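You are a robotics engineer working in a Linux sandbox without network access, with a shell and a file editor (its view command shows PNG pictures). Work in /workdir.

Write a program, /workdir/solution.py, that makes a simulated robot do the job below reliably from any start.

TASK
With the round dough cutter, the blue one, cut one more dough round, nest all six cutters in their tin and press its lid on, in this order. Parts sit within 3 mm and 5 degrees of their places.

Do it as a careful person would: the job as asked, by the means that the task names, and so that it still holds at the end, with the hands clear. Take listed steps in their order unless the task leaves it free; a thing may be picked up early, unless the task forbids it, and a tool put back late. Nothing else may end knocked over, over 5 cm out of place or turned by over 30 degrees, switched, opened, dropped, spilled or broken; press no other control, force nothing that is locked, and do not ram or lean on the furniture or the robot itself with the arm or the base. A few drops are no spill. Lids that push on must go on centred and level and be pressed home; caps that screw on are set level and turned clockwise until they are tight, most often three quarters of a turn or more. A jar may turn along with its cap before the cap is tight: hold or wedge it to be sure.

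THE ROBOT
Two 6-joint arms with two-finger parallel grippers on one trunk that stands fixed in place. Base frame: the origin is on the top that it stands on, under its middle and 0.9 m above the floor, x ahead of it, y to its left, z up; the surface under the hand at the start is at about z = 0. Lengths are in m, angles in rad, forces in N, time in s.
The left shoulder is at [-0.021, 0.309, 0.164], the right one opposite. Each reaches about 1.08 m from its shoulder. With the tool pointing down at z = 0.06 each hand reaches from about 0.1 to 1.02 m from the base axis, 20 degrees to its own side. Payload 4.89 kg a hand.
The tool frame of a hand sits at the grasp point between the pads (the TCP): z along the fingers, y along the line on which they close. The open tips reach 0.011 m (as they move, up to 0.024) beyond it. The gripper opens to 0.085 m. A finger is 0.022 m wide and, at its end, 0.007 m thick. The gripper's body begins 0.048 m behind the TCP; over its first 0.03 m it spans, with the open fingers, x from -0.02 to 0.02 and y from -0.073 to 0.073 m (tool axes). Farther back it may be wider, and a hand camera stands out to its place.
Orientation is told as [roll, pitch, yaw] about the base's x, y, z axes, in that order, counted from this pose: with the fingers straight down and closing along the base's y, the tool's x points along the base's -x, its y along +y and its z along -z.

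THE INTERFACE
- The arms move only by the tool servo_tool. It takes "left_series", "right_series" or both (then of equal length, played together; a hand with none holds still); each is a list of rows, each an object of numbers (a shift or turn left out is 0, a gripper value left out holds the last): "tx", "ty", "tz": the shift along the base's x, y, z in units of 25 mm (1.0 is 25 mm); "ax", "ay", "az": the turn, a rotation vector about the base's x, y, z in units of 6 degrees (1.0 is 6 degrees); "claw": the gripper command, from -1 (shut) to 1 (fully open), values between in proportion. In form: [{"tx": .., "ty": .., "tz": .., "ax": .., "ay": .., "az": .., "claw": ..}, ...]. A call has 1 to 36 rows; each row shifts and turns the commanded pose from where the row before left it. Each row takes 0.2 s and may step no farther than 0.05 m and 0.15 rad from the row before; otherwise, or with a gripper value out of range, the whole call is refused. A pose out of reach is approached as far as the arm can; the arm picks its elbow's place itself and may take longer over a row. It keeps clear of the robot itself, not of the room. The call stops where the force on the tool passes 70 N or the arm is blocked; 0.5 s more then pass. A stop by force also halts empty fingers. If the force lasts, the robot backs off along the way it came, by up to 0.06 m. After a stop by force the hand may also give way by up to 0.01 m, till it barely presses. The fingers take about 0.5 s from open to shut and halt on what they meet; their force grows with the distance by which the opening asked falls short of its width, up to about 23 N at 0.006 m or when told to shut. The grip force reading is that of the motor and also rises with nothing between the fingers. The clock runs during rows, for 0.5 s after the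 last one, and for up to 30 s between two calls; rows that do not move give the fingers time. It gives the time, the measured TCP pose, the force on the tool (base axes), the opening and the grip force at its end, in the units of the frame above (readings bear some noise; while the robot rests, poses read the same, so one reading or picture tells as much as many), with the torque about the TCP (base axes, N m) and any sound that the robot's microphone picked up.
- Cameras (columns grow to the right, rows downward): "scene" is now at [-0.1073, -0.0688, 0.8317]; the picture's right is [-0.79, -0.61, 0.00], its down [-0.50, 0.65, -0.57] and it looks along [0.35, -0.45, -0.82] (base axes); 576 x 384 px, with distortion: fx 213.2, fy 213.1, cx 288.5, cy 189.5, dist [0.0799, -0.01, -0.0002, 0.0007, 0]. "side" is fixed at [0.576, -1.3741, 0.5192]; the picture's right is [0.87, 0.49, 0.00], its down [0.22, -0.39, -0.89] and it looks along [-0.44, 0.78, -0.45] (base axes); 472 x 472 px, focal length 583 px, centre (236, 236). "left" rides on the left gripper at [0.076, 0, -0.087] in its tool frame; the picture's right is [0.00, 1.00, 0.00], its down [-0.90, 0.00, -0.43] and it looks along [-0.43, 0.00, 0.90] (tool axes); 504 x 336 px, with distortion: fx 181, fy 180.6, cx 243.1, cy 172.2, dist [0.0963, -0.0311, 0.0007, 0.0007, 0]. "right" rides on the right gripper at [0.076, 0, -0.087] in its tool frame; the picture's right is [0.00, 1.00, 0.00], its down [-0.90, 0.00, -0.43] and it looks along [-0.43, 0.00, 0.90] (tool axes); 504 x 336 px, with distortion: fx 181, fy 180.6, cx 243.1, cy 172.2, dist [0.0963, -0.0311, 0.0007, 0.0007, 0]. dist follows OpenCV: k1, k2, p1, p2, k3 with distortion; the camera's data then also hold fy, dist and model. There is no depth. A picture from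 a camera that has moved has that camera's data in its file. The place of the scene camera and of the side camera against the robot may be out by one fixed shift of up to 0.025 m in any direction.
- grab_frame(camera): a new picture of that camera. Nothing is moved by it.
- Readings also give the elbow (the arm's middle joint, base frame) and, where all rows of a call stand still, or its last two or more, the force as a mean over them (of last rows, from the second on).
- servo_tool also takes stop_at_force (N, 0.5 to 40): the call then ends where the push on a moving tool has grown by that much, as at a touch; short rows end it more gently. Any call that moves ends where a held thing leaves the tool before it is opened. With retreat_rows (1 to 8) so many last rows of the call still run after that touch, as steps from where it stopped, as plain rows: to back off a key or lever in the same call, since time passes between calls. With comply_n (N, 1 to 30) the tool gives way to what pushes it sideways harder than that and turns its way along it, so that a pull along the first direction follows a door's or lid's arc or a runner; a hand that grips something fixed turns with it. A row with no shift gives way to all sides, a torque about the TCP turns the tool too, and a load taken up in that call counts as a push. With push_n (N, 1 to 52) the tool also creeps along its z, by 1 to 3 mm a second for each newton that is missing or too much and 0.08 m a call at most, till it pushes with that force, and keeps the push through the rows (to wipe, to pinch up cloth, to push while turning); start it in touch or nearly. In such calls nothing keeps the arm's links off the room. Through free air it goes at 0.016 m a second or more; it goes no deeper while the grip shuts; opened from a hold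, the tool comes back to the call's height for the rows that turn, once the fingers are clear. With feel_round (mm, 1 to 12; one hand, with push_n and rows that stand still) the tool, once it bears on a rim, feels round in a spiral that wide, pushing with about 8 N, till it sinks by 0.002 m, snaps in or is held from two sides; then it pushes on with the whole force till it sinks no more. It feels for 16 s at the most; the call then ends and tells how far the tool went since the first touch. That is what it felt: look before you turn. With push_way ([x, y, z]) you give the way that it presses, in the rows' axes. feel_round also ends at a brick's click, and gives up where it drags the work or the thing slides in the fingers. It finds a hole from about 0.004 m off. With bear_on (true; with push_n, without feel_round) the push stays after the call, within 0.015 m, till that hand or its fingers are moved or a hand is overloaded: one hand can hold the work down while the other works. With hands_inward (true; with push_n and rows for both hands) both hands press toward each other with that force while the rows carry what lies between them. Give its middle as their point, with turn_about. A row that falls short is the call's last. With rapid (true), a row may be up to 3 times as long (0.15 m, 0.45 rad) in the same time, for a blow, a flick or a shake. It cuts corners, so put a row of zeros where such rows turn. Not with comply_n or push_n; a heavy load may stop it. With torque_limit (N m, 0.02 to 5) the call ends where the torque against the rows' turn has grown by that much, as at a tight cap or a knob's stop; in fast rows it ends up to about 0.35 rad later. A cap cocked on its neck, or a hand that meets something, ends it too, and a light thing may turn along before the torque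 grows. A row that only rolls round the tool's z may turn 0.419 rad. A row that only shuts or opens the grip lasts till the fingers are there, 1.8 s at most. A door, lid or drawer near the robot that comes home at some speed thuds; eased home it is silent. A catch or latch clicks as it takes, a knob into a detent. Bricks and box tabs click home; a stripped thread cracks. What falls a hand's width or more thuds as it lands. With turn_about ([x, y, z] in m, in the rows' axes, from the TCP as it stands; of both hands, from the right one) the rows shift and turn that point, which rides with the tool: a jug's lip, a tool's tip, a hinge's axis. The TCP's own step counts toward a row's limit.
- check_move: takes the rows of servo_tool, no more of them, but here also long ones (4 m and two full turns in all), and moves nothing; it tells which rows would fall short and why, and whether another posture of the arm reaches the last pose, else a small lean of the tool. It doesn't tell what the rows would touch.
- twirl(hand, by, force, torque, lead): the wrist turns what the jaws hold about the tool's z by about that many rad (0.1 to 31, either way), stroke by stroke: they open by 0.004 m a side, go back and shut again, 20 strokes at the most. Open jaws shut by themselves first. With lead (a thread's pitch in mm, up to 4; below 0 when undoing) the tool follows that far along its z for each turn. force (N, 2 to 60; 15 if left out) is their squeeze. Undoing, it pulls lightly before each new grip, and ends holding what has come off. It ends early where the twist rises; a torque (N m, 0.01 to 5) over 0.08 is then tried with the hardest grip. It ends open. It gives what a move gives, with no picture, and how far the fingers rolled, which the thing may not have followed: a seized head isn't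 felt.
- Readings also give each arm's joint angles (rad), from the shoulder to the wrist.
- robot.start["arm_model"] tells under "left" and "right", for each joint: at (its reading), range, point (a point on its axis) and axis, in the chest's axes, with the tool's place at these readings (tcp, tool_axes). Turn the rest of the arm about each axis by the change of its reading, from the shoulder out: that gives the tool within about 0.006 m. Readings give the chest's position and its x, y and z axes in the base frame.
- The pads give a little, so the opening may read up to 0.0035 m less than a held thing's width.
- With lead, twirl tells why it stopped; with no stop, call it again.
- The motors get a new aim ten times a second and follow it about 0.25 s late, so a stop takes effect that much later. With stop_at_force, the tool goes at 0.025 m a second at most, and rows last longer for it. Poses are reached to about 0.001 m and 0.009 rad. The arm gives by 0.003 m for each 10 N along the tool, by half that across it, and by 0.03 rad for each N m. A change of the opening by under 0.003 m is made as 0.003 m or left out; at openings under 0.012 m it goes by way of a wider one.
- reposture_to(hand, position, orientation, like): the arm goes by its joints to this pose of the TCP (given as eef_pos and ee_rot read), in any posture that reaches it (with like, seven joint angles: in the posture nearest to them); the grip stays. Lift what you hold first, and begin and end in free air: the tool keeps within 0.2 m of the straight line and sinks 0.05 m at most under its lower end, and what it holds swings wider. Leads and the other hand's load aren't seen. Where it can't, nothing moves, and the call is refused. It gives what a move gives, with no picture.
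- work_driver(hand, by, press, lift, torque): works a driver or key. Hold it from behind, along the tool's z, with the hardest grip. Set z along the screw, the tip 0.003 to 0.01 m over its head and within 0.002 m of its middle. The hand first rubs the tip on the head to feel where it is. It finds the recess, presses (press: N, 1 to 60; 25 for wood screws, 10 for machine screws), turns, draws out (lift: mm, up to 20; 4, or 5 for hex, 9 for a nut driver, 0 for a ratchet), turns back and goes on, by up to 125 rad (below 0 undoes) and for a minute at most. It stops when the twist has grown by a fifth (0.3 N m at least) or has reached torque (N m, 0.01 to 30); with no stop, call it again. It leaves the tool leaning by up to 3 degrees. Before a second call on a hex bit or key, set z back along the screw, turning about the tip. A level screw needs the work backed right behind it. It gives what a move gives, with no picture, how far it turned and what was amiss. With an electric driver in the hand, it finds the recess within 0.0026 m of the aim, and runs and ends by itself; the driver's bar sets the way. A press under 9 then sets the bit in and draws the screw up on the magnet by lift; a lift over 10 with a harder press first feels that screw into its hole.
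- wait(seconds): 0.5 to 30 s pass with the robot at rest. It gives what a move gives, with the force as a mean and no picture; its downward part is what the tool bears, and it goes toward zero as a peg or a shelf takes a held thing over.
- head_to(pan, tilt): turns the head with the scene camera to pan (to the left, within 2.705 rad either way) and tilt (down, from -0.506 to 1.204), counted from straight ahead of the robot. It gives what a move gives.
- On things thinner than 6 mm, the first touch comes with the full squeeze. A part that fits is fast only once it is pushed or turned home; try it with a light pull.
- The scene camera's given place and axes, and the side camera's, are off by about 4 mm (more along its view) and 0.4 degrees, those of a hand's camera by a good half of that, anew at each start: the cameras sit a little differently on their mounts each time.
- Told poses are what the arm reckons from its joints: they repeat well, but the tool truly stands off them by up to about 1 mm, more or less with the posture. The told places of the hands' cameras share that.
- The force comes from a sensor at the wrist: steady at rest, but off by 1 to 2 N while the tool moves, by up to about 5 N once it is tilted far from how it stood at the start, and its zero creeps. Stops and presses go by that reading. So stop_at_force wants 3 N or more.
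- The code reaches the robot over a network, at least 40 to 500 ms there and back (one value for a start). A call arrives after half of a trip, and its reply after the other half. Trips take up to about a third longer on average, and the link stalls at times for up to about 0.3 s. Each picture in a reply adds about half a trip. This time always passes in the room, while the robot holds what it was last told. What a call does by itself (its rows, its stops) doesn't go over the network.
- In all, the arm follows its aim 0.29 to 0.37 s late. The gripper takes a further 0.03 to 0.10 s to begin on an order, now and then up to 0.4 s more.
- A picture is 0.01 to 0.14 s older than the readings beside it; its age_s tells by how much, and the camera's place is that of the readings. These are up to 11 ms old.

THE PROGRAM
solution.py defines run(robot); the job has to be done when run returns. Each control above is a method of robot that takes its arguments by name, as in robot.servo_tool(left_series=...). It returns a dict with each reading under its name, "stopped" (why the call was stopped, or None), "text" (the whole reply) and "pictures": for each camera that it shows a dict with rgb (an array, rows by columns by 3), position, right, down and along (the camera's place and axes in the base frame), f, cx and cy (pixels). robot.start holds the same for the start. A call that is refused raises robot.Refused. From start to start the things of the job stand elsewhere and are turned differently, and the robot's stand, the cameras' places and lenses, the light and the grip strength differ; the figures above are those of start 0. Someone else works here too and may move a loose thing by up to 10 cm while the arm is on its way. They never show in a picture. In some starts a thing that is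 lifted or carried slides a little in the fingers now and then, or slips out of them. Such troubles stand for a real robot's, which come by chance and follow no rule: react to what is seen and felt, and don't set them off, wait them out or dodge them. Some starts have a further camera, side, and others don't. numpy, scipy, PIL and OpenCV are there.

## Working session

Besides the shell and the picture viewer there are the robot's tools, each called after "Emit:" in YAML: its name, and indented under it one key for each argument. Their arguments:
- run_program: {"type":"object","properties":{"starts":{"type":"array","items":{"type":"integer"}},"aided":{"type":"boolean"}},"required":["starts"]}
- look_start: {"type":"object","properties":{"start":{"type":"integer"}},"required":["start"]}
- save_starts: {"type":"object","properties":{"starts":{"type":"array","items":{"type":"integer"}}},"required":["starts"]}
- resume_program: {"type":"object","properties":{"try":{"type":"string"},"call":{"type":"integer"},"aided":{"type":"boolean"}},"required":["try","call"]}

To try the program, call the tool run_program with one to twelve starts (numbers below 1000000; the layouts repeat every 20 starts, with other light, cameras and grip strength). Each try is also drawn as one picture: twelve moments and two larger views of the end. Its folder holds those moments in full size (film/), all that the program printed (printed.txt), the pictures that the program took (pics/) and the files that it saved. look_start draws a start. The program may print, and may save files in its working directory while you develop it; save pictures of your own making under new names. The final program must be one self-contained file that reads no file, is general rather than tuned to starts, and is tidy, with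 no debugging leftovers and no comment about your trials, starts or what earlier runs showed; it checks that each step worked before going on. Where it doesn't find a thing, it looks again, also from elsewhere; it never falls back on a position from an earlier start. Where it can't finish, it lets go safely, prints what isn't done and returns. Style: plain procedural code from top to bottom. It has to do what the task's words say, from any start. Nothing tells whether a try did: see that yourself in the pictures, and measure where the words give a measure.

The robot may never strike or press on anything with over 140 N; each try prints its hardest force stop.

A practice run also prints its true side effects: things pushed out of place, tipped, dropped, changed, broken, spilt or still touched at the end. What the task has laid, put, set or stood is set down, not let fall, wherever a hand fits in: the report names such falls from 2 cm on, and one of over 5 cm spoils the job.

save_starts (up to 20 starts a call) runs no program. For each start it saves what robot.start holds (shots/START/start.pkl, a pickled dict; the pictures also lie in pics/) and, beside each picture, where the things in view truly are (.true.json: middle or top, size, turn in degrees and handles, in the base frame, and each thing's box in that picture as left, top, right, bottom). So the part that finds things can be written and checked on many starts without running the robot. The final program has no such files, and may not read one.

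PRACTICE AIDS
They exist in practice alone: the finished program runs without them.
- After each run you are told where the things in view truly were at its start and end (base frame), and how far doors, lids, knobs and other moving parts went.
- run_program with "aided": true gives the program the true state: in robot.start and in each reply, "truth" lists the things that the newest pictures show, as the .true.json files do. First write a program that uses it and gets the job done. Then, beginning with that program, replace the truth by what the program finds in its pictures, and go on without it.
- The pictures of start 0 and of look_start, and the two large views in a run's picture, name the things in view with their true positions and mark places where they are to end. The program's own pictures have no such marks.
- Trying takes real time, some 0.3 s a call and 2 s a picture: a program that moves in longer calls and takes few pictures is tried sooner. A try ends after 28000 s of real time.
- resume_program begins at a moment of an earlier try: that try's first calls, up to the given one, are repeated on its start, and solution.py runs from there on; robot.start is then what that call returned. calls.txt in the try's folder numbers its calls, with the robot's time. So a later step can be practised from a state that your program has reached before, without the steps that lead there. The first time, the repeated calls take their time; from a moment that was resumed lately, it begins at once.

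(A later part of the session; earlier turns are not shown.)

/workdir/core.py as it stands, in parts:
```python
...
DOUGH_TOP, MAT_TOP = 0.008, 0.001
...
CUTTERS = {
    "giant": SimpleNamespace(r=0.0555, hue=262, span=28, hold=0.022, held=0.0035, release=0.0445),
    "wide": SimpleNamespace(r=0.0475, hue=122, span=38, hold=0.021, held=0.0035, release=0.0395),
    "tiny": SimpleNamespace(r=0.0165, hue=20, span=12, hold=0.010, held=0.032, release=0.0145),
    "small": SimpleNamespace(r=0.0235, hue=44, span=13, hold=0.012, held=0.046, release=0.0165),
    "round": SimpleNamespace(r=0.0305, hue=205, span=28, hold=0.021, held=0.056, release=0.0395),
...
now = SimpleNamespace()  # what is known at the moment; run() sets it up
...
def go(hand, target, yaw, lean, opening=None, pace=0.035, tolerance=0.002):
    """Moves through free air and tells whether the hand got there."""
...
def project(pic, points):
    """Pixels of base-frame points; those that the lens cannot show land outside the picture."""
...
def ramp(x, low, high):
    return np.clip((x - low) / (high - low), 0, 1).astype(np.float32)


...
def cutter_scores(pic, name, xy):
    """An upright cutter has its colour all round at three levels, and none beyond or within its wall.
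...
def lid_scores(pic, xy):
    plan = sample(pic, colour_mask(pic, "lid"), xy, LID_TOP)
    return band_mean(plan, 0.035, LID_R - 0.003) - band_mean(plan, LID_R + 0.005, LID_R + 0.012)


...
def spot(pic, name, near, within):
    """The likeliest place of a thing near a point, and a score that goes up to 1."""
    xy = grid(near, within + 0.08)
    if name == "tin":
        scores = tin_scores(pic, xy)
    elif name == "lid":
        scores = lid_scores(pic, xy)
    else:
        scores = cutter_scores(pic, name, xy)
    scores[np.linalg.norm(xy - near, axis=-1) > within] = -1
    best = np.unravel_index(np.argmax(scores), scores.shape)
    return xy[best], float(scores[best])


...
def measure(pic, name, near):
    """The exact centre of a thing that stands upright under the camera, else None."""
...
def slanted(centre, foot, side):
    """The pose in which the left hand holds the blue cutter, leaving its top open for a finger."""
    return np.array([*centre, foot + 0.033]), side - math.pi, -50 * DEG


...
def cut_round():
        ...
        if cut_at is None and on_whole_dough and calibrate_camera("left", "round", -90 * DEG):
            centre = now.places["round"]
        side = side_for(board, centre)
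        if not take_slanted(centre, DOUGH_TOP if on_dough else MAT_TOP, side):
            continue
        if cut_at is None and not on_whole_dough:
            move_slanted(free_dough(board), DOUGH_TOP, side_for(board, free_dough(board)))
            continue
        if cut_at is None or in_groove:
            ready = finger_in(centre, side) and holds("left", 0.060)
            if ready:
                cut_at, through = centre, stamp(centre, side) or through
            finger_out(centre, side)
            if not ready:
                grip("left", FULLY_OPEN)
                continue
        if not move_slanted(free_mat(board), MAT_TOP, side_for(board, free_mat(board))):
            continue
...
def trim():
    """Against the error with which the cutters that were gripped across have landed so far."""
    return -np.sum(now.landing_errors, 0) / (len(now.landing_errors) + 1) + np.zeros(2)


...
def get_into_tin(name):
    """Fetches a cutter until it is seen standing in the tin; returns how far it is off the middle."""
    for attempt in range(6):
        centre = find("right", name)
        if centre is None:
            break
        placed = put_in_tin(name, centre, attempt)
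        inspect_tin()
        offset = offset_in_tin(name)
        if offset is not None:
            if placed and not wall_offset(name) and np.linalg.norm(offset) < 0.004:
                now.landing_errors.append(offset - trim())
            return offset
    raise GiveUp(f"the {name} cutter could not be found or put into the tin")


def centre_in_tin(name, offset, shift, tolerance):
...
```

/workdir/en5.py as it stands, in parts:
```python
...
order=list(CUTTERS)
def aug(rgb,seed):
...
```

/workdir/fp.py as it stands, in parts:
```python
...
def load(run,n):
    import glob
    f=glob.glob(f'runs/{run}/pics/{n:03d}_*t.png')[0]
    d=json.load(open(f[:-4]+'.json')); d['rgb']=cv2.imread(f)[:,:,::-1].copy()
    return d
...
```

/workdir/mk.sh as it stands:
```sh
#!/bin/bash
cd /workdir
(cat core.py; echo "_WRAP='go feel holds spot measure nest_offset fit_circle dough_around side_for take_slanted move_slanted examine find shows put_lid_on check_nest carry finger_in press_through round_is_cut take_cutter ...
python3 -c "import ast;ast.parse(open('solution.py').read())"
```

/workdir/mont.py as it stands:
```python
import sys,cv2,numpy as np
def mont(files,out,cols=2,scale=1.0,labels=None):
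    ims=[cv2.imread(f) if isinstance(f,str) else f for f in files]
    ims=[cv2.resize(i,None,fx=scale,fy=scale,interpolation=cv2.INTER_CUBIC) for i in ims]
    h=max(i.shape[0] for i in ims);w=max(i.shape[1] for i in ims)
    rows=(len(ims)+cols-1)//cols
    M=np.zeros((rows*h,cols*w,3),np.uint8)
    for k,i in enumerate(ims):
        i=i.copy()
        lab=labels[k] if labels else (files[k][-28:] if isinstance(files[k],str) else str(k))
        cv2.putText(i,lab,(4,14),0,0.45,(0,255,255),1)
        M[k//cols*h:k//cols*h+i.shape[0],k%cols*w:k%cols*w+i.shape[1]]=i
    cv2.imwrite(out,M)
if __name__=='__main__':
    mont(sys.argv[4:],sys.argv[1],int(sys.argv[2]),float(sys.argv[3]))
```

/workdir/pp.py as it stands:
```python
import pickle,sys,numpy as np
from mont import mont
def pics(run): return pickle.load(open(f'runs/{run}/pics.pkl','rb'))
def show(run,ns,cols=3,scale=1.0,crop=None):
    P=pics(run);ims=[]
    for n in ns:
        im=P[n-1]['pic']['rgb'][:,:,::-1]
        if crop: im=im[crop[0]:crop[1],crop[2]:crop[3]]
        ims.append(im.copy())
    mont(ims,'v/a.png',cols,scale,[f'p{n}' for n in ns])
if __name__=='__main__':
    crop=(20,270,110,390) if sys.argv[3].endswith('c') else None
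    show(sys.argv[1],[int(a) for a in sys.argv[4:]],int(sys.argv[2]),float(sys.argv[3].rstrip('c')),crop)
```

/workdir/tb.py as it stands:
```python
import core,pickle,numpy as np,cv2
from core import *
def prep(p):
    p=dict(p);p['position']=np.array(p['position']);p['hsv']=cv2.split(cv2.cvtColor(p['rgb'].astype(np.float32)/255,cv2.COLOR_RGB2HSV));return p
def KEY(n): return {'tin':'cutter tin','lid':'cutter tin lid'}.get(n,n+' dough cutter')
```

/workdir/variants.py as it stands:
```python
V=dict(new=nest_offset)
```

```bash
cd /workdir; python3 - <<'E'
s=open('core.py').read()
def rep(a,b):
    global s
    assert s.count(a)==1,a
    s=s.replace(a,b)
rep('''        if cut_at is None or in_groove:
            ready =''','''        if cut_at is None:
            go("left", *slanted(centre, DOUGH_TOP + 0.004, side))  # held in touch with the sheet, it drags it along
        if cut_at is None or in_groove:
            ready =''')
rep('''    """Fetches a cutter until it is seen standing in the tin; returns how far it is off the middle."""''',
'''    """Fetches a cutter until it stands in the tin; returns how far it is seen to be off the middle."""''')
rep('''                now.landing_errors.append(offset - trim())
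            return offset
''','''                now.landing_errors.append(offset - trim())
            return offset
        if placed and spot(now.picture, name, now.places["tin"], 0.004)[1] > 0:
            return np.zeros(2)
''')
open('core.py','w').write(s)
E
cat > en8.py <<'E'
from en5 import *
import collections
S=collections.defaultdict(list)
for i,d in enumerate(D):
  for seed in (0,1):
    p=dict(d['pic']); p['rgb'],_=aug(p['rgb'],seed and seed*1000+i); pic=prep(p)
    inn=[n for n,o in d['off'].items() if np.hypot(*o[:2])<0.02 and abs(o[2])<0.002]
    for name in order:
        if any(m not in inn for m in order[:order.index(name)]): continue
        if any(m in inn for m in order[order.index(name)+1:]): continue
        S[name,name in inn].append(spot(pic,name,d['tin'],0.004)[1])
for k in sorted(S): print(k,len(S[k]),np.percentile(S[k],(0,1,50,99,100)).round(2))
E
python3 en8.py
```

```text
('giant', False) 132 [0.   0.   0.   0.   0.01]
('giant', True) 228 [-0.02 -0.    0.26  0.62  0.65]
('large', False) 108 [-0.02 -0.    0.    0.    0.  ]
('large', True) 110 [0.   0.01 0.26 0.73 0.77]
('round', False) 126 [-0.05 -0.04  0.    0.15  0.17]
('round', True) 108 [0.62 0.63 0.84 0.95 0.95]
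('small', False) 126 [0.   0.   0.01 0.13 0.13]
('small', True) 126 [0.29 0.38 0.89 0.97 0.97]
('tiny', False) 290 [0. 0. 0. 0. 0.]
('tiny', True) 126 [0.23 0.55 0.98 1.   1.  ]
('wide', False) 228 [-0. -0.  0.  0.  0.]
('wide', True) 290 [0.49 0.61 0.85 0.98 1.  ]
```

```bash
cd /workdir; python3 - <<'E'
s=open('core.py').read()
a='''        if placed and spot(now.picture, name, now.places["tin"], 0.004)[1] > 0:
            return np.zeros(2)
'''
assert a in s
s=s.replace(a,'''        if placed:  # it was felt to go in; check_nest looks for it once more
            return np.zeros(2)
''')
open('core.py','w').write(s)
E
cat > mke.py <<'E'
import glob,os,pickle
from tb import *
from pp import pics
N=list(CUTTERS)+['tin','lid']; E=[];S=[]; seen=set()
for f in sorted(glob.glob('runs/*/pics.pkl')):
    run=os.path.basename(os.path.dirname(f)); st=run.split('start')[1]
    if int(run[:3])<20: continue
    try: P=pics(run)
    except Exception as e: continue
    for k,p in enumerate(P,1):
        if not isinstance(p,dict) or not p.get('truth') or p.get('cam') not in('left','right'): continue
        cur={t['name']:t for t in p['truth']}; pos=np.array(p['pic']['position']); cam=p['cam']
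        if p['last'][cam+'_width']<0.08 or p['pic']['along'][2]>-0.95: continue
        pic={a:b for a,b in p['pic'].items() if a!='hsv'}
        tin=cur.get('cutter tin',{}).get('centre',[9,9,9])
        things={n:np.array(cur[KEY(n)]['centre']) for n in N if KEY(n) in cur and cur[KEY(n)].get('tilt',0)<5 and (n=='tin' or np.linalg.norm(np.array(cur[KEY(n)]['centre'][:2])-tin[:2])>0.07)}
        if abs(pos[2]-0.178)<0.01:
            for n,c in things.items():
                key=(st,cam,n,tuple(c.round(2)),round(math.atan2(p['pic']['right'][0],p['pic']['right'][1]),1))
                if np.linalg.norm(c[:2]-pos[:2])<0.012 and key not in seen and c[2]<0.028:
                    seen.add(key); E.append(dict(run=run,k=k,pic=pic,name=n,c=c,cam=cam))
        elif pos[2]>0.38:
            key=(st,cam,tuple(pos.round(2)))
            if key not in seen: seen.add(key); S.append(dict(run=run,k=k,pic=pic,things=things,cam=cam))
print(len(E),len(S))
pickle.dump(E,open('expics.pkl','wb')); pickle.dump(S,open('supics.pkl','wb'))
E
python3 mke.py; cat > ee.py <<'E'
from en5 import *
del D
E=pickle.load(open('expics.pkl','rb'))
def one(a):
    i,seed=a; d=E[i]; p=dict(d['pic']); p['rgb'],desc=aug(p['rgb'],seed and seed*1000+i); pic=prep(p)
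    near=np.array(p['position'][:2]); f,sc=spot(pic,d['name'],near,0.13)
    dist=np.linalg.norm(f-near)
    m=measure(pic,d['name'],f) if dist<0.015 and sc>0.3 else None
    return dict(i=i,seed=seed,desc=desc,name=d['name'],cam=d['cam'],sc=sc,dist=dist,e=None if m is None else np.linalg.norm(m-d['c'][:2]),run=d['run'])
if __name__=='__main__':
    with Pool(2) as P: R=P.map(one,[(i,s) for s in (0,1,2,3) for i in range(len(E))],20)
    ims=[];lab=[]
    for n in order+['tin','lid']:
        r=[x for x in R if x['name']==n]
        print(n,len(r),'score',np.percentile([x['sc'] for x in r],(0,1,5,50)).round(2),'miss',sum(x['e'] is None for x in r),'real miss',sum(x['e'] is None and x['seed']==0 for x in r),'err',np.percentile([x['e']*1e3 for x in r if x['e'] is not None],(50,99,100)).round(1))
        for x in r:
            if x['e'] is None:
                print('   ',x['run'],x['i'],x['cam'],x['desc'],'sc %.2f d %.3f'%(x['sc'],x['dist']))
                ims.append(aug(E[x['i']]['pic']['rgb'],x['seed'] and x['seed']*1000+x['i'])[0][40:220,140:350,::-1].copy()); lab.append(f"{n} {x['i']}")
    from mont import mont
    mont(ims[:24],'v/a.png',6,1,lab)
E
time python3 ee.py
```

```text
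565 160
giant 200 score [0.79 0.87 0.92 0.99] miss 0 real miss 0 err [1.7 5.1 5.2]
wide 196 score [0.84 0.94 0.96 1.  ] miss 0 real miss 0 err [1.8 4.2 4.2]
tiny 196 score [0.85 0.91 0.98 0.99] miss 0 real miss 0 err [1.7 5.3 5.3]
small 192 score [0.76 0.83 0.95 0.99] miss 0 real miss 0 err [1.7 4.5 4.6]
round 652 score [0.57 0.76 0.81 0.92] miss 0 real miss 0 err [2.2 4.8 5. ]
large 192 score [0.31 0.41 0.77 0.98] miss 1 real miss 0 err [1.7 4.6 4.8]
    021_start102 29 right g1.23 b0.1 s0.93 c[0.94 0.99 1.03] sc 0.31 d 0.006
tin 224 score [0.63 0.66 0.82 0.97] miss 4 real miss 1 err [1.8 4.4 4.4]
    040_start302 401 right  sc 0.87 d 0.010
    040_start302 401 right g1.19 b0.1 s0.97 c[0.97 0.96 1.05] sc 0.87 d 0.010
    040_start302 401 right g1.08 b0.7 s1.14 c[0.94 0.95 0.96] sc 0.86 d 0.010
    040_start302 401 right g1.39 b-0.2 s1.03 c[0.97 1.04 0.93] sc 0.88 d 0.010
lid 408 score [0.06 0.73 0.92 1.  ] miss 2 real miss 0 err [1.9 4.3 4.9]
    023_start25 161 right g1.39 b0.6 s0.90 c[1.01 1.06 0.95] sc 0.06 d 0.031
    040_start306 441 right g1.35 b-0.4 s1.13 c[1.05 1.06 0.93] sc 0.21 d 0.032
real	0m58.867s
user	1m44.816s
sys	0m11.238s
```

```bash
cd /workdir; cat > es.py <<'E'
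from en5 import *
del D
E=pickle.load(open('supics.pkl','rb'))
def one(a):
    i,seed=a; d=E[i]; p=dict(d['pic']); p['rgb'],desc=aug(p['rgb'],seed and seed*1000+i); pic=prep(p)
    near=np.array(p['position'][:2]); out=[]
    for n in (['round'] if d['cam']=='left' else [x for x in order+['tin','lid'] if x!='round']):
        f,sc=spot(pic,n,near,0.3); c=d['things'].get(n)
        out.append(dict(i=i,seed=seed,desc=desc,name=n,cam=d['cam'],sc=sc,f=f,dist=None if c is None else np.linalg.norm(c[:2]-near),e=None if c is None else np.linalg.norm(f-c[:2]),run=d['run']))
    return out
if __name__=='__main__':
    with Pool(2) as P: R=[x for r in P.map(one,[(i,s) for s in (0,1,2) for i in range(len(E))],10) for x in r]
    for n in order+['tin','lid']:
        r=[x for x in R if x['name']==n]
        pos=[x for x in r if x['dist'] is not None and x['dist']<0.2]
        hit=[x for x in pos if x['e']<0.015]
        fp=[x for x in r if x['e'] is not None and x['e']>0.03]
        print(n,len(pos),'hit',len(hit),np.percentile([x['sc'] for x in hit],(0,1,5,50)).round(2),'wrong-place scores',np.percentile([x['sc'] for x in fp],(50,95,100)).round(2) if fp else '')
E
time python3 es.py
```

```text
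giant 150 hit 150 [0.64 0.66 0.73 0.96] wrong-place scores [0.17 0.18 0.18]
wide 219 hit 219 [0.91 0.95 0.96 0.99] wrong-place scores [0.39 0.41 0.41]
tiny 114 hit 114 [0.9  0.93 0.97 1.  ] wrong-place scores [0.21 0.61 0.73]
small 171 hit 171 [0.7  0.81 0.93 1.  ] wrong-place scores [0.23 0.3  0.32]
round 156 hit 156 [0.6  0.79 0.84 0.94] wrong-place scores 
large 174 hit 174 [0.6  0.66 0.86 0.99] wrong-place scores [0.22 0.31 0.4 ]
tin 249 hit 247 [0.56 0.59 0.68 0.92] wrong-place scores [0.43 0.68 0.96]
lid 84 hit 83 [0.51 0.52 0.73 0.99] wrong-place scores [0.36 0.47 0.74]
real	1m14.860s
user	2m9.874s
sys	0m17.967s
```

```bash
cd /workdir; cat > es2.py <<'E'
from es import *
from mont import mont
ims=[];lab=[]
for i,d in enumerate(E):
    if d['cam']!='right': continue
    pic=prep(d['pic']); near=np.array(pic['position'][:2])
    for n in ('tin','tiny','lid'):
        f,sc=spot(pic,n,near,0.3); c=d['things'].get(n)
        if c is not None and np.linalg.norm(f-c[:2])>0.03 and sc>0.55:
            print(d['run'],d['k'],n,near.round(2),f.round(3),round(sc,2),c)
            im=pic['rgb'][:,:,::-1].copy(); u=project(pic,np.array([[*f,0.03]]))[0]; cv2.circle(im,(int(u[0]),int(u[1])),4,(0,0,255),-1); ims.append(im); lab.append(n+' %.2f'%sc)
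mont(ims[:6],'v/a.png',3,0.8,lab)
E
python3 es2.py
```

```text
022_start107 9 tiny [ 0.12 -1.  ] [ 0.057 -1.063] 0.69 [ 0.368 -0.684  0.017]
025_start103 51 lid [ 0.33 -0.85] [ 0.388 -0.66 ] 0.74 [ 0.039 -1.018  0.019]
040_start307 9 tin [ 0.12 -1.  ] [ 0.008 -0.752] 0.56 [ 0.188 -0.675  0.022]
```

View /workdir/v/a.png

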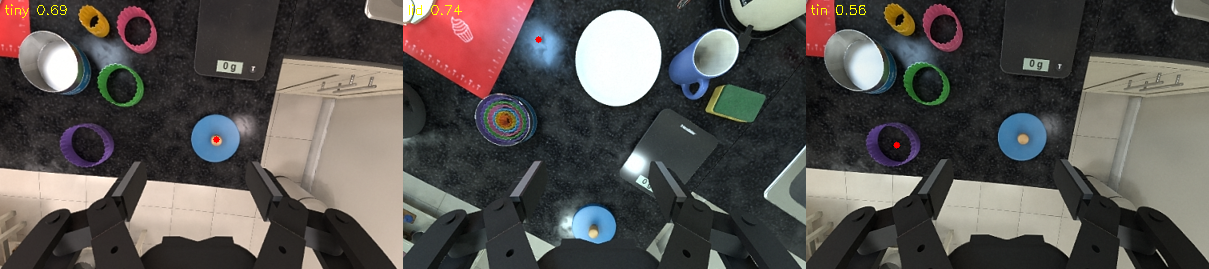

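```bash
cd /workdir; cat > ee2.py <<'E'
from ee import *
def two(a):
    i,seed=a; d=E[i]; p=dict(d['pic']); p['rgb'],desc=aug(p['rgb'],seed and seed*1000+i); pic=prep(p)
    near=np.array(p['position'][:2]); out=[]
    for n in order+['tin','lid']:
        if n==d['name']: continue
        f,sc=spot(pic,n,near,0.015)
        if sc>0.3: out.append((d['name'],n,round(sc,2),measure(pic,n,f) is not None,seed,i))
    return out
if __name__=='__main__':
    with Pool(2) as P: R=[x for r in P.map(two,[(i,s) for s in (0,1) for i in range(len(E))],20) for x in r]
    import collections
    S=collections.defaultdict(list)
    for r in R: S[r[0],r[1]].append(r)
    for k,v in S.items(): print('%s taken for %s:'%k,len(v),'max score',max(x[2] for x in v),'measured',sum(x[3] for x in v),'real',sum(x[3] and x[4]==0 for x in v))
E
time python3 ee2.py; cat > es2.py <<'E'
from es import *
from mont import mont
ims=[];lab=[]
for i,d in enumerate(E):
  if d['cam']!='right': continue
  for seed in (1,2):
    p=dict(d['pic']); p['rgb'],desc=aug(p['rgb'],seed and seed*1000+i); pic=prep(p); near=np.array(pic['position'][:2])
    for n in ('tin',):
        f,sc=spot(pic,n,near,0.3); c=d['things'].get(n)
        if c is not None and np.linalg.norm(f-c[:2])>0.03 and sc>0.6:
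            print(d['run'],d['k'],n,near.round(2),f.round(3),round(sc,2),c,desc)
E
python3 es2.py
```

```text
round taken for tin: 31 max score 0.4 measured 0 real 0
giant taken for tin: 100 max score 0.58 measured 0 real 0
wide taken for tin: 71 max score 0.43 measured 0 real 0
tiny taken for tin: 17 max score 0.36 measured 0 real 0
large taken for tin: 30 max score 0.39 measured 0 real 0
lid taken for tiny: 75 max score 0.74 measured 13 real 8
small taken for tin: 18 max score 0.35 measured 0 real 0
tin taken for giant: 16 max score 0.46 measured 1 real 0
tin taken for wide: 10 max score 0.95 measured 10 real 5
tin taken for tiny: 2 max score 1.0 measured 0 real 0
tin taken for small: 2 max score 0.89 measured 2 real 1
tin taken for round: 2 max score 0.95 measured 2 real 1
tin taken for large: 2 max score 0.66 measured 2 real 1
giant taken for round: 25 max score 0.42 measured 22 real 0
wide taken for round: 31 max score 0.42 measured 29 real 0
tiny taken for round: 33 max score 0.51 measured 33 real 0
small taken for round: 38 max score 0.51 measured 36 real 0
round taken for tiny: 1 max score 0.35 measured 0 real 0
large taken for round: 3 max score 0.38 measured 3 real 0
021_start102 9 tin [ 0.17 -0.78] [ 0.065 -0.872] 0.96 [ 0.183 -0.588  0.022] g1.19 b0.3 s0.97 c[0.97 1.03 0.96]
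023_start25 6 tin [ 0.17 -0.78] [ 0.028 -0.642] 0.72 [ 0.188 -0.675  0.022] g1.40 b-0.3 s0.88 c[0.94 1.06 0.99]
real	0m42.454s
user	1m19.656s
sys	0m3.967s
```

```bash
cd /workdir; python3 - <<'E'
s=open('core.py').read()
a='''    else:
        scores = cutter_scores(pic, name, xy)
'''
assert s.count(a)==1
s=s.replace(a,a+'''    if name == "tiny":  # the lid's wooden knob has its size and nearly its colour
        scores -= cv2.dilate(ramp(lid_scores(pic, xy), 0.3, 0.7), np.ones((15, 15)))
''')
open('core.py','w').write(s)
E
python3 ee2.py | grep tiny; python3 ee.py | grep tiny; python3 es.py | grep tiny; python3 en5.py 0,1
```

```text
tiny taken for tin: 17 max score 0.36 measured 0 real 0
tin taken for tiny: 2 max score 1.0 measured 0 real 0
tiny taken for round: 33 max score 0.51 measured 33 real 0
round taken for tiny: 1 max score 0.35 measured 0 real 0
tiny 196 score [0.85 0.91 0.98 0.99] miss 0 real miss 0 err [1.7 5.3 5.3]
tiny 114 hit 114 [0.9  0.93 0.97 1.  ] wrong-place scores [0.03 0.21 0.33]
tin misses 0
new giant {} e0.49 | wide {} e0.51 | tiny {'miss': 1} e0.61 | small {} e0.63 | round {} e0.50 | large {} e0.59
```

```bash
cd /workdir; ./mk.sh; cp core.py core_v3.py
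```

```text
(no output)
```

Emit:
run_program:
  starts: [408,403,402,424,425,427,430,431]
  aided: true

```text
start 408: the program ran to its end; ended at 269 s after 186 calls; force stops 0; side effects: none; picture: runs/064_start408/film.png
truly, at the start (base frame, m): round dough cutter middle [0.302, -0.232, 0.025], turned -83.0 degrees; dough sheet middle [0.389, -0.266, 0.004]; cutter tin middle [0.188, -0.675, 0.022], turned -90.0 degrees; giant dough cutter middle [-0.005, -0.731, 0.017], turned -75.0 degrees; wide dough cutter middle [0.16, -0.811, 0.017], turned -83.0 degrees; large dough cutter middle [0.222, -0.923, 0.017], turned -174.0 degrees; small dough cutter middle [0.291, -0.709, 0.017], turned -91.0 degrees; tiny dough cutter middle [0.355, -0.643, 0.017], turned 70.0 degrees; cutter tin lid middle [0.093, -1.065, 0.019], turned -14.0 degrees; serving plate middle [0.45, -0.83, 0.01], turned -90.0 degrees; mug middle [0.51, -0.985, 0.048], turned -150.0 degrees; silicone baking mat middle [0.45, -0.25, 0.0], its own corners [[0.199, 0.1, 0.0], [0.198, -0.6, 0.0], [0.701, -0.6, 0.0], [0.702, 0.1, 0.0]], 99% lying open; kitchen scale middle [0.32, -1.07, 0.009], turned -90.0 degrees; rolling pin middle [0.43, 0.19, 0.028], turned 2.0 degrees; measuring jug middle [0.64, -0.815, 0.073], turned -120.0 degrees; kettle lid middle [0.715, -1.017, 0.215], turned to -0.0 degrees (shut 0.0, open 82.0)
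truly, at the end (base frame, m): round dough cutter middle [0.188, -0.676, 0.021], turned -161.0 degrees; dough sheet middle [0.389, -0.266, 0.005]; cutter tin middle [0.188, -0.676, 0.022], turned -90.0 degrees; giant dough cutter middle [0.187, -0.676, 0.021], turned -35.0 degrees; wide dough cutter middle [0.187, -0.676, 0.021], turned -69.0 degrees; large dough cutter middle [0.188, -0.677, 0.021], turned -165.0 degrees; small dough cutter middle [0.188, -0.675, 0.021], turned -73.0 degrees; tiny dough cutter middle [0.188, -0.675, 0.021], turned 44.0 degrees; cutter tin lid middle [0.188, -0.676, 0.053], turned 6.0 degrees; rolling pin middle [0.43, 0.19, 0.028], turned 2.0 degrees; serving plate middle [0.45, -0.83, 0.01], turned -90.0 degrees; dough round middle [0.284, -0.364, 0.005]; dough scrap middle [0.253, -0.345, 0.004]; dough round middle [0.274, -0.304, 0.006]; artificial mandarin plant middle [0.568, -0.518, 0.119], turned -40.0 degrees
truly, parts that move: kettle lid turns from 0 (shut) to 82 (open) degrees: -0 at the start, -0 to -0 on the way, -0 at the end; kitchen scale tare button slides from 0 (shut) to 2 (open) mm: -0 at the start, -0 to -0 on the way, -0 at the end; kettle switch turns from 0 (shut) to 14 (open) degrees: -0 at the start, -0 to -0 on the way, -0 at the end
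Done: a round is cut, the six cutters are nested and the lid is on.

start 403: the program ran to its end; ended at 354 s after 259 calls; force stops 0; side effects: none; picture: runs/064_start403/film.png
truly, at the start (base frame, m): round dough cutter middle [0.302, -0.232, 0.025], turned -83.0 degrees; dough sheet middle [0.389, -0.266, 0.004]; cutter tin middle [0.191, -0.674, 0.022], turned -88.0 degrees; giant dough cutter middle [0.018, -0.818, 0.017], turned -157.0 degrees; wide dough cutter middle [0.162, -0.815, 0.017], turned -90.0 degrees; large dough cutter middle [0.272, -0.88, 0.017], turned -21.0 degrees; small dough cutter middle [0.306, -0.767, 0.017], turned -170.0 degrees; tiny dough cutter middle [0.327, -0.686, 0.017], turned -166.0 degrees; cutter tin lid middle [0.039, -1.018, 0.019], turned 4.0 degrees; serving plate middle [0.45, -0.83, 0.01], turned -90.0 degrees; mug middle [0.51, -0.985, 0.048], turned -150.0 degrees; kitchen scale middle [0.32, -1.07, 0.009], turned -90.0 degrees; rolling pin middle [0.43, 0.19, 0.028], turned 2.0 degrees; silicone baking mat middle [0.45, -0.25, 0.0], its own corners [[0.199, 0.1, 0.0], [0.199, -0.6, 0.0], [0.702, -0.6, 0.0], [0.702, 0.1, 0.0]], 99% lying open; measuring jug middle [0.64, -0.815, 0.073], turned -120.0 degrees; kitchen scale tare button middle [0.234, -1.125, 0.019], slid to -0.0 (shut 0.0, open 0.002)
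truly, at the end (base frame, m): round dough cutter middle [0.193, -0.675, 0.021], turned -159.0 degrees; dough sheet middle [0.39, -0.265, 0.005]; cutter tin middle [0.193, -0.675, 0.022], turned -88.0 degrees; giant dough cutter middle [0.192, -0.676, 0.021], turned -125.0 degrees; wide dough cutter middle [0.193, -0.676, 0.021], turned -74.0 degrees; large dough cutter middle [0.193, -0.676, 0.021], turned -18.0 degrees; small dough cutter middle [0.192, -0.676, 0.021], turned -177.0 degrees; tiny dough cutter middle [0.193, -0.676, 0.021], turned 176.0 degrees; cutter tin lid middle [0.193, -0.675, 0.053], turned 38.0 degrees; rolling pin middle [0.43, 0.19, 0.028], turned 2.0 degrees; serving plate middle [0.45, -0.83, 0.01], turned -90.0 degrees; dough round middle [0.284, -0.362, 0.005]; dough scrap middle [0.253, -0.344, 0.004]; dough round middle [0.274, -0.302, 0.006]; artificial mandarin plant middle [0.569, -0.517, 0.119], turned -40.0 degrees
truly, parts that move: kitchen scale tare button slides from 0 (shut) to 2 (open) mm: -0 at the start, -0 to -0 on the way, -0 at the end; pan cupboard door turns from 0 (shut) to 108 (open) degrees: 0 at the start, 0 to 0 on the way, 0 at the end
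A thing slipped out of the right hand.
A thing slipped out of the right hand.
Done: a round is cut, the six cutters are nested and the lid is on.

start 402: the program ran to its end; ended at 350 s after 214 calls; force stops 0; side effects: none; picture: runs/064_start402/film.png
truly, at the start (base frame, m): round dough cutter middle [0.217, -0.413, 0.018], turned -105.0 degrees; dough sheet middle [0.389, -0.166, 0.004]; cutter tin middle [0.183, -0.588, 0.022], turned -92.0 degrees; giant dough cutter middle [0.012, -0.66, 0.017], turned 120.0 degrees; wide dough cutter middle [0.162, -0.715, 0.017], turned -90.0 degrees; large dough cutter middle [0.269, -0.775, 0.017], turned -21.0 degrees; small dough cutter middle [0.307, -0.64, 0.017], turned -106.0 degrees; tiny dough cutter middle [0.352, -0.55, 0.017], turned 74.0 degrees; cutter tin lid middle [0.056, -0.883, 0.019], turned -126.0 degrees; silicone baking mat middle [0.45, -0.15, 0.0], its own corners [[0.199, 0.2, 0.0], [0.198, -0.5, 0.0], [0.701, -0.5, 0.0], [0.702, 0.2, 0.0]], 99% lying open; kitchen scale tare button middle [0.234, -1.025, 0.019], slid to -0.0 (shut 0.0, open 0.002); kitchen scale middle [0.32, -0.97, 0.009], turned -90.0 degrees; dough round middle [0.274, -0.204, 0.006]; dough round middle [0.284, -0.264, 0.005]; dough scrap middle [0.252, -0.245, 0.004]; mug middle [0.51, -0.885, 0.048], turned -150.0 degrees
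truly, at the end (base frame, m): round dough cutter middle [0.183, -0.589, 0.021], turned -16.0 degrees; dough sheet middle [0.389, -0.166, 0.005]; cutter tin middle [0.183, -0.589, 0.022], turned -92.0 degrees; giant dough cutter middle [0.182, -0.588, 0.021], turned 171.0 degrees; wide dough cutter middle [0.183, -0.588, 0.021], turned -72.0 degrees; large dough cutter middle [0.182, -0.588, 0.021], turned 74.0 degrees; small dough cutter middle [0.183, -0.588, 0.021], turned -29.0 degrees; tiny dough cutter middle [0.183, -0.588, 0.021], turned 134.0 degrees; cutter tin lid middle [0.183, -0.589, 0.053], turned 1.0 degrees; serving plate middle [0.45, -0.73, 0.01], turned -90.0 degrees; rolling pin middle [0.43, 0.29, 0.028], turned 2.0 degrees; silicone baking mat middle [0.45, -0.15, 0.0], its own corners [[0.199, 0.2, 0.0], [0.198, -0.5, 0.0], [0.701, -0.5, 0.0], [0.702, 0.2, 0.0]], 99% lying open; dough round middle [0.284, -0.264, 0.005]; dough scrap middle [0.252, -0.245, 0.004]; dough round middle [0.274, -0.204, 0.006]; kitchen scale middle [0.32, -0.97, 0.009], turned -90.0 degrees
truly, parts that move: kitchen scale tare button slides from 0 (shut) to 2 (open) mm: -0 at the start, -0 to -0 on the way, -0 at the end; pan cupboard door turns from 0 (shut) to 108 (open) degrees: 0 at the start, 0 to 0 on the way, 0 at the end
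Done: a round is cut, the six cutters are nested and the lid is on.

start 424: the program ran to its end; ended at 293 s after 217 calls; force stops 0; side effects: none; picture: runs/064_start424/film.png
truly, at the start (base frame, m): round dough cutter middle [0.216, -0.194, 0.018], turned 94.0 degrees; dough sheet middle [0.389, -0.266, 0.004]; cutter tin middle [0.185, -0.669, 0.022], turned -91.0 degrees; giant dough cutter middle [-0.028, -0.695, 0.017], turned 175.0 degrees; wide dough cutter middle [0.162, -0.815, 0.017], turned -90.0 degrees; large dough cutter middle [0.275, -0.875, 0.017], turned -33.0 degrees; small dough cutter middle [0.3, -0.771, 0.017], turned -51.0 degrees; tiny dough cutter middle [0.335, -0.691, 0.017], turned 141.0 degrees; cutter tin lid middle [0.012, -0.942, 0.019], turned 80.0 degrees; rolling pin middle [0.43, 0.19, 0.028], turned 2.0 degrees; serving plate middle [0.45, -0.83, 0.01], turned -90.0 degrees; mug middle [0.51, -0.985, 0.048], turned -150.0 degrees; silicone baking mat middle [0.45, -0.25, 0.0], its own corners [[0.199, 0.1, 0.0], [0.199, -0.6, 0.0], [0.702, -0.6, 0.0], [0.702, 0.1, 0.0]], 99% lying open; kitchen scale middle [0.32, -1.07, 0.009], turned -90.0 degrees; kitchen scale tare button middle [0.234, -1.125, 0.019], slid to -0.0 (shut 0.0, open 0.002); measuring jug middle [0.64, -0.815, 0.073], turned -120.0 degrees
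truly, at the end (base frame, m): round dough cutter middle [0.184, -0.672, 0.021], turned 35.0 degrees; dough sheet middle [0.401, -0.262, 0.005]; cutter tin middle [0.184, -0.672, 0.022], turned -91.0 degrees; giant dough cutter middle [0.184, -0.673, 0.021], turned -144.0 degrees; wide dough cutter middle [0.185, -0.673, 0.021], turned -80.0 degrees; large dough cutter middle [0.184, -0.672, 0.021], turned -32.0 degrees; small dough cutter middle [0.185, -0.672, 0.021], turned -58.0 degrees; tiny dough cutter middle [0.185, -0.672, 0.021], turned 123.0 degrees; cutter tin lid middle [0.184, -0.672, 0.053], turned 107.0 degrees; rolling pin middle [0.43, 0.19, 0.028], turned 2.0 degrees; serving plate middle [0.45, -0.83, 0.01], turned -90.0 degrees; dough round middle [0.292, -0.356, 0.005]; dough scrap middle [0.262, -0.336, 0.004]; dough round middle [0.284, -0.295, 0.006]; artificial mandarin plant middle [0.569, -0.517, 0.119], turned -40.0 degrees
truly, parts that move: kitchen scale tare button slides from 0 (shut) to 2 (open) mm: -0 at the start, -0 to -0 on the way, -0 at the end; pan cupboard door turns from 0 (shut) to 108 (open) degrees: 0 at the start, 0 to 0 on the way, 0 at the end
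Done: a round is cut, the six cutters are nested and the lid is on.

start 425: the program ran to its end; ended at 346 s after 197 calls; force stops 0; side effects: none; picture: runs/064_start425/film.png
truly, at the start (base frame, m): round dough cutter middle [0.309, -0.228, 0.025], turned -88.0 degrees; dough sheet middle [0.389, -0.266, 0.004]; cutter tin middle [0.188, -0.675, 0.022], turned -90.0 degrees; giant dough cutter middle [0.023, -0.631, 0.017], turned 42.0 degrees; wide dough cutter middle [0.162, -0.815, 0.017], turned -90.0 degrees; large dough cutter middle [0.281, -0.879, 0.017], turned -28.0 degrees; small dough cutter middle [0.296, -0.767, 0.017], turned -60.0 degrees; tiny dough cutter middle [0.307, -0.691, 0.017], turned -80.0 degrees; cutter tin lid middle [0.079, -0.982, 0.019], turned 176.0 degrees; serving plate middle [0.45, -0.83, 0.01], turned -90.0 degrees; mug middle [0.51, -0.985, 0.048], turned -150.0 degrees; kitchen scale middle [0.32, -1.07, 0.009], turned -90.0 degrees; kitchen scale tare button middle [0.234, -1.125, 0.019], slid to -0.0 (shut 0.0, open 0.002); measuring jug middle [0.64, -0.815, 0.073], turned -120.0 degrees; silicone baking mat middle [0.45, -0.25, 0.0], its own corners [[0.199, 0.1, 0.0], [0.198, -0.6, 0.0], [0.701, -0.6, 0.0], [0.702, 0.1, 0.0]], 99% lying open; rolling pin middle [0.43, 0.19, 0.028], turned 2.0 degrees
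truly, at the end (base frame, m): round dough cutter middle [0.188, -0.674, 0.021], turned -156.0 degrees; dough sheet middle [0.389, -0.266, 0.005]; cutter tin middle [0.189, -0.675, 0.022], turned -90.0 degrees; giant dough cutter middle [0.19, -0.674, 0.021], turned 77.0 degrees; wide dough cutter middle [0.188, -0.675, 0.021], turned -76.0 degrees; large dough cutter middle [0.189, -0.675, 0.021], turned -26.0 degrees; small dough cutter middle [0.187, -0.674, 0.021], turned -69.0 degrees; tiny dough cutter middle [0.188, -0.675, 0.021], turned -96.0 degrees; cutter tin lid middle [0.189, -0.675, 0.053], turned -160.0 degrees; rolling pin middle [0.43, 0.19, 0.028], turned 2.0 degrees; serving plate middle [0.45, -0.83, 0.01], turned -90.0 degrees; dough round middle [0.284, -0.364, 0.005]; dough scrap middle [0.253, -0.345, 0.004]; dough round middle [0.274, -0.304, 0.006]; artificial mandarin plant middle [0.568, -0.518, 0.119], turned -40.0 degrees
truly, parts that move: kitchen scale tare button slides from 0 (shut) to 2 (open) mm: -0 at the start, -0 to -0 on the way, -0 at the end
Done: a round is cut, the six cutters are nested and the lid is on.

start 427: the program ran to its end; ended at 350 s after 203 calls; force stops 0; side effects: none; picture: runs/064_start427/film.png
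truly, at the start (base frame, m): round dough cutter middle [0.302, -0.232, 0.025], turned -83.0 degrees; dough sheet middle [0.389, -0.266, 0.004]; cutter tin middle [0.188, -0.675, 0.022], turned -90.0 degrees; giant dough cutter middle [0.005, -0.733, 0.017], turned 117.0 degrees; wide dough cutter middle [0.162, -0.815, 0.017], turned -90.0 degrees; large dough cutter middle [0.284, -0.851, 0.017], turned 1.0 degrees; small dough cutter middle [0.29, -0.757, 0.017], turned -69.0 degrees; tiny dough cutter middle [0.369, -0.684, 0.017], turned 156.0 degrees; cutter tin lid middle [0.055, -1.062, 0.019], turned -73.0 degrees; serving plate middle [0.45, -0.83, 0.01], turned -90.0 degrees; mug middle [0.51, -0.985, 0.048], turned -150.0 degrees; kitchen scale middle [0.32, -1.07, 0.009], turned -90.0 degrees; silicone baking mat middle [0.45, -0.25, 0.0], its own corners [[0.199, 0.1, 0.0], [0.199, -0.6, 0.0], [0.702, -0.6, 0.0], [0.702, 0.1, 0.0]], 99% lying open; kitchen scale tare button middle [0.234, -1.125, 0.019], slid to -0.0 (shut 0.0, open 0.002); measuring jug middle [0.64, -0.815, 0.073], turned -120.0 degrees; rolling pin middle [0.43, 0.19, 0.028], turned 2.0 degrees
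truly, at the end (base frame, m): round dough cutter middle [0.188, -0.676, 0.021], turned -161.0 degrees; dough sheet middle [0.389, -0.266, 0.005]; cutter tin middle [0.188, -0.676, 0.022], turned -90.0 degrees; giant dough cutter middle [0.187, -0.678, 0.021], turned 153.0 degrees; wide dough cutter middle [0.188, -0.677, 0.021], turned -78.0 degrees; large dough cutter middle [0.187, -0.677, 0.021], turned 3.0 degrees; small dough cutter middle [0.187, -0.676, 0.021], turned -76.0 degrees; tiny dough cutter middle [0.188, -0.676, 0.021], turned 133.0 degrees; cutter tin lid middle [0.188, -0.676, 0.053], turned -45.0 degrees; rolling pin middle [0.43, 0.19, 0.028], turned 2.0 degrees; serving plate middle [0.45, -0.83, 0.01], turned -90.0 degrees; dough round middle [0.284, -0.364, 0.005]; dough scrap middle [0.252, -0.345, 0.004]; dough round middle [0.274, -0.304, 0.006]; artificial mandarin plant middle [0.569, -0.517, 0.119], turned -40.0 degrees
truly, parts that move: kitchen scale tare button slides from 0 (shut) to 2 (open) mm: -0 at the start, -0 to -0 on the way, -0 at the end
Done: a round is cut, the six cutters are nested and the lid is on.

start 430: the program ran to its end; ended at 335 s after 207 calls; force stops 0; side effects: none; picture: runs/064_start430/film.png
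truly, at the start (base frame, m): round dough cutter middle [0.302, -0.232, 0.025], turned -83.0 degrees; dough sheet middle [0.389, -0.266, 0.004]; cutter tin middle [0.182, -0.683, 0.022], turned -88.0 degrees; giant dough cutter middle [-0.012, -0.727, 0.017], turned 80.0 degrees; wide dough cutter middle [0.162, -0.815, 0.017], turned -90.0 degrees; large dough cutter middle [0.271, -0.867, 0.017], turned -39.0 degrees; small dough cutter middle [0.286, -0.761, 0.017], turned -62.0 degrees; tiny dough cutter middle [0.35, -0.681, 0.017], turned 23.0 degrees; cutter tin lid middle [0.016, -0.992, 0.019], turned -175.0 degrees; rolling pin middle [0.43, 0.19, 0.028], turned 2.0 degrees; serving plate middle [0.45, -0.83, 0.01], turned -90.0 degrees; mug middle [0.51, -0.985, 0.048], turned -150.0 degrees; silicone baking mat middle [0.45, -0.25, 0.0], its own corners [[0.199, 0.1, 0.0], [0.198, -0.6, 0.0], [0.701, -0.6, 0.0], [0.702, 0.1, 0.0]], 99% lying open; kitchen scale middle [0.32, -1.07, 0.009], turned -90.0 degrees; kettle lid middle [0.715, -1.017, 0.215], turned to -0.0 degrees (shut 0.0, open 82.0); measuring jug middle [0.64, -0.815, 0.073], turned -120.0 degrees
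truly, at the end (base frame, m): round dough cutter middle [0.184, -0.684, 0.021], turned -162.0 degrees; dough sheet middle [0.389, -0.266, 0.005]; cutter tin middle [0.182, -0.684, 0.022], turned -88.0 degrees; giant dough cutter middle [0.182, -0.686, 0.021], turned 117.0 degrees; wide dough cutter middle [0.183, -0.685, 0.021], turned -81.0 degrees; large dough cutter middle [0.181, -0.685, 0.021], turned -40.0 degrees; small dough cutter middle [0.183, -0.685, 0.021], turned -122.0 degrees; tiny dough cutter middle [0.182, -0.685, 0.021], turned 0.0 degrees; cutter tin lid middle [0.182, -0.684, 0.053], turned -145.0 degrees; rolling pin middle [0.43, 0.19, 0.028], turned 2.0 degrees; serving plate middle [0.45, -0.83, 0.01], turned -90.0 degrees; dough round middle [0.284, -0.364, 0.005]; dough scrap middle [0.253, -0.345, 0.004]; dough round middle [0.274, -0.304, 0.006]; artificial mandarin plant middle [0.568, -0.518, 0.119], turned -40.0 degrees
truly, parts that move: kettle lid turns from 0 (shut) to 82 (open) degrees: -0 at the start, -0 to -0 on the way, -0 at the end; kitchen scale tare button slides from 0 (shut) to 2 (open) mm: -0 at the start, -0 to -0 on the way, -0 at the end; pan cupboard door turns from 0 (shut) to 108 (open) degrees: 0 at the start, 0 to 0 on the way, 0 at the end
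Done: a round is cut, the six cutters are nested and the lid is on.

start 431: the program ran to its end; ended at 394 s after 231 calls; force stops 0; side effects: none; picture: runs/064_start431/film.png
truly, at the start (base frame, m): round dough cutter middle [0.302, -0.232, 0.025], turned -83.0 degrees; dough sheet middle [0.389, -0.266, 0.004]; cutter tin middle [0.188, -0.675, 0.022], turned -90.0 degrees; giant dough cutter middle [0.035, -0.784, 0.017], turned -79.0 degrees; wide dough cutter middle [0.162, -0.815, 0.017], turned -90.0 degrees; large dough cutter middle [0.282, -0.816, 0.017], turned 121.0 degrees; small dough cutter middle [0.31, -0.703, 0.017], turned -179.0 degrees; tiny dough cutter middle [0.346, -0.634, 0.017], turned 3.0 degrees; cutter tin lid middle [0.096, -1.07, 0.019], turned -43.0 degrees; serving plate middle [0.45, -0.83, 0.01], turned -90.0 degrees; mug middle [0.51, -0.985, 0.048], turned -150.0 degrees; kitchen scale middle [0.32, -1.07, 0.009], turned -90.0 degrees; rolling pin middle [0.43, 0.19, 0.028], turned 2.0 degrees; silicone baking mat middle [0.45, -0.25, 0.0], its own corners [[0.199, 0.1, 0.0], [0.199, -0.6, 0.0], [0.702, -0.6, 0.0], [0.702, 0.1, 0.0]], 99% lying open; kettle lid middle [0.715, -1.017, 0.215], turned to -0.0 degrees (shut 0.0, open 82.0); measuring jug middle [0.64, -0.815, 0.073], turned -120.0 degrees
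truly, at the end (base frame, m): round dough cutter middle [0.188, -0.676, 0.021], turned -160.0 degrees; dough sheet middle [0.389, -0.266, 0.005]; cutter tin middle [0.188, -0.676, 0.022], turned -90.0 degrees; giant dough cutter middle [0.188, -0.676, 0.021], turned -49.0 degrees; wide dough cutter middle [0.188, -0.676, 0.021], turned -79.0 degrees; large dough cutter middle [0.188, -0.676, 0.021], turned 119.0 degrees; small dough cutter middle [0.188, -0.677, 0.021], turned 167.0 degrees; tiny dough cutter middle [0.189, -0.676, 0.021], turned -24.0 degrees; cutter tin lid middle [0.188, -0.676, 0.053], turned -15.0 degrees; rolling pin middle [0.43, 0.19, 0.028], turned 2.0 degrees; serving plate middle [0.45, -0.83, 0.01], turned -90.0 degrees; dough round middle [0.285, -0.363, 0.005]; dough scrap middle [0.254, -0.344, 0.004]; dough round middle [0.275, -0.304, 0.006]; artificial mandarin plant middle [0.569, -0.517, 0.119], turned -40.0 degrees
truly, parts that move: kettle lid turns from 0 (shut) to 82 (open) degrees: -0 at the start, -0 to -0 on the way, -0 at the end; kitchen scale tare button slides from 0 (shut) to 2 (open) mm: -0 at the start, -0 to -0 on the way, -0 at the end
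A thing slipped out of the right hand.
Done: a round is cut, the six cutters are nested and the lid is on.
```

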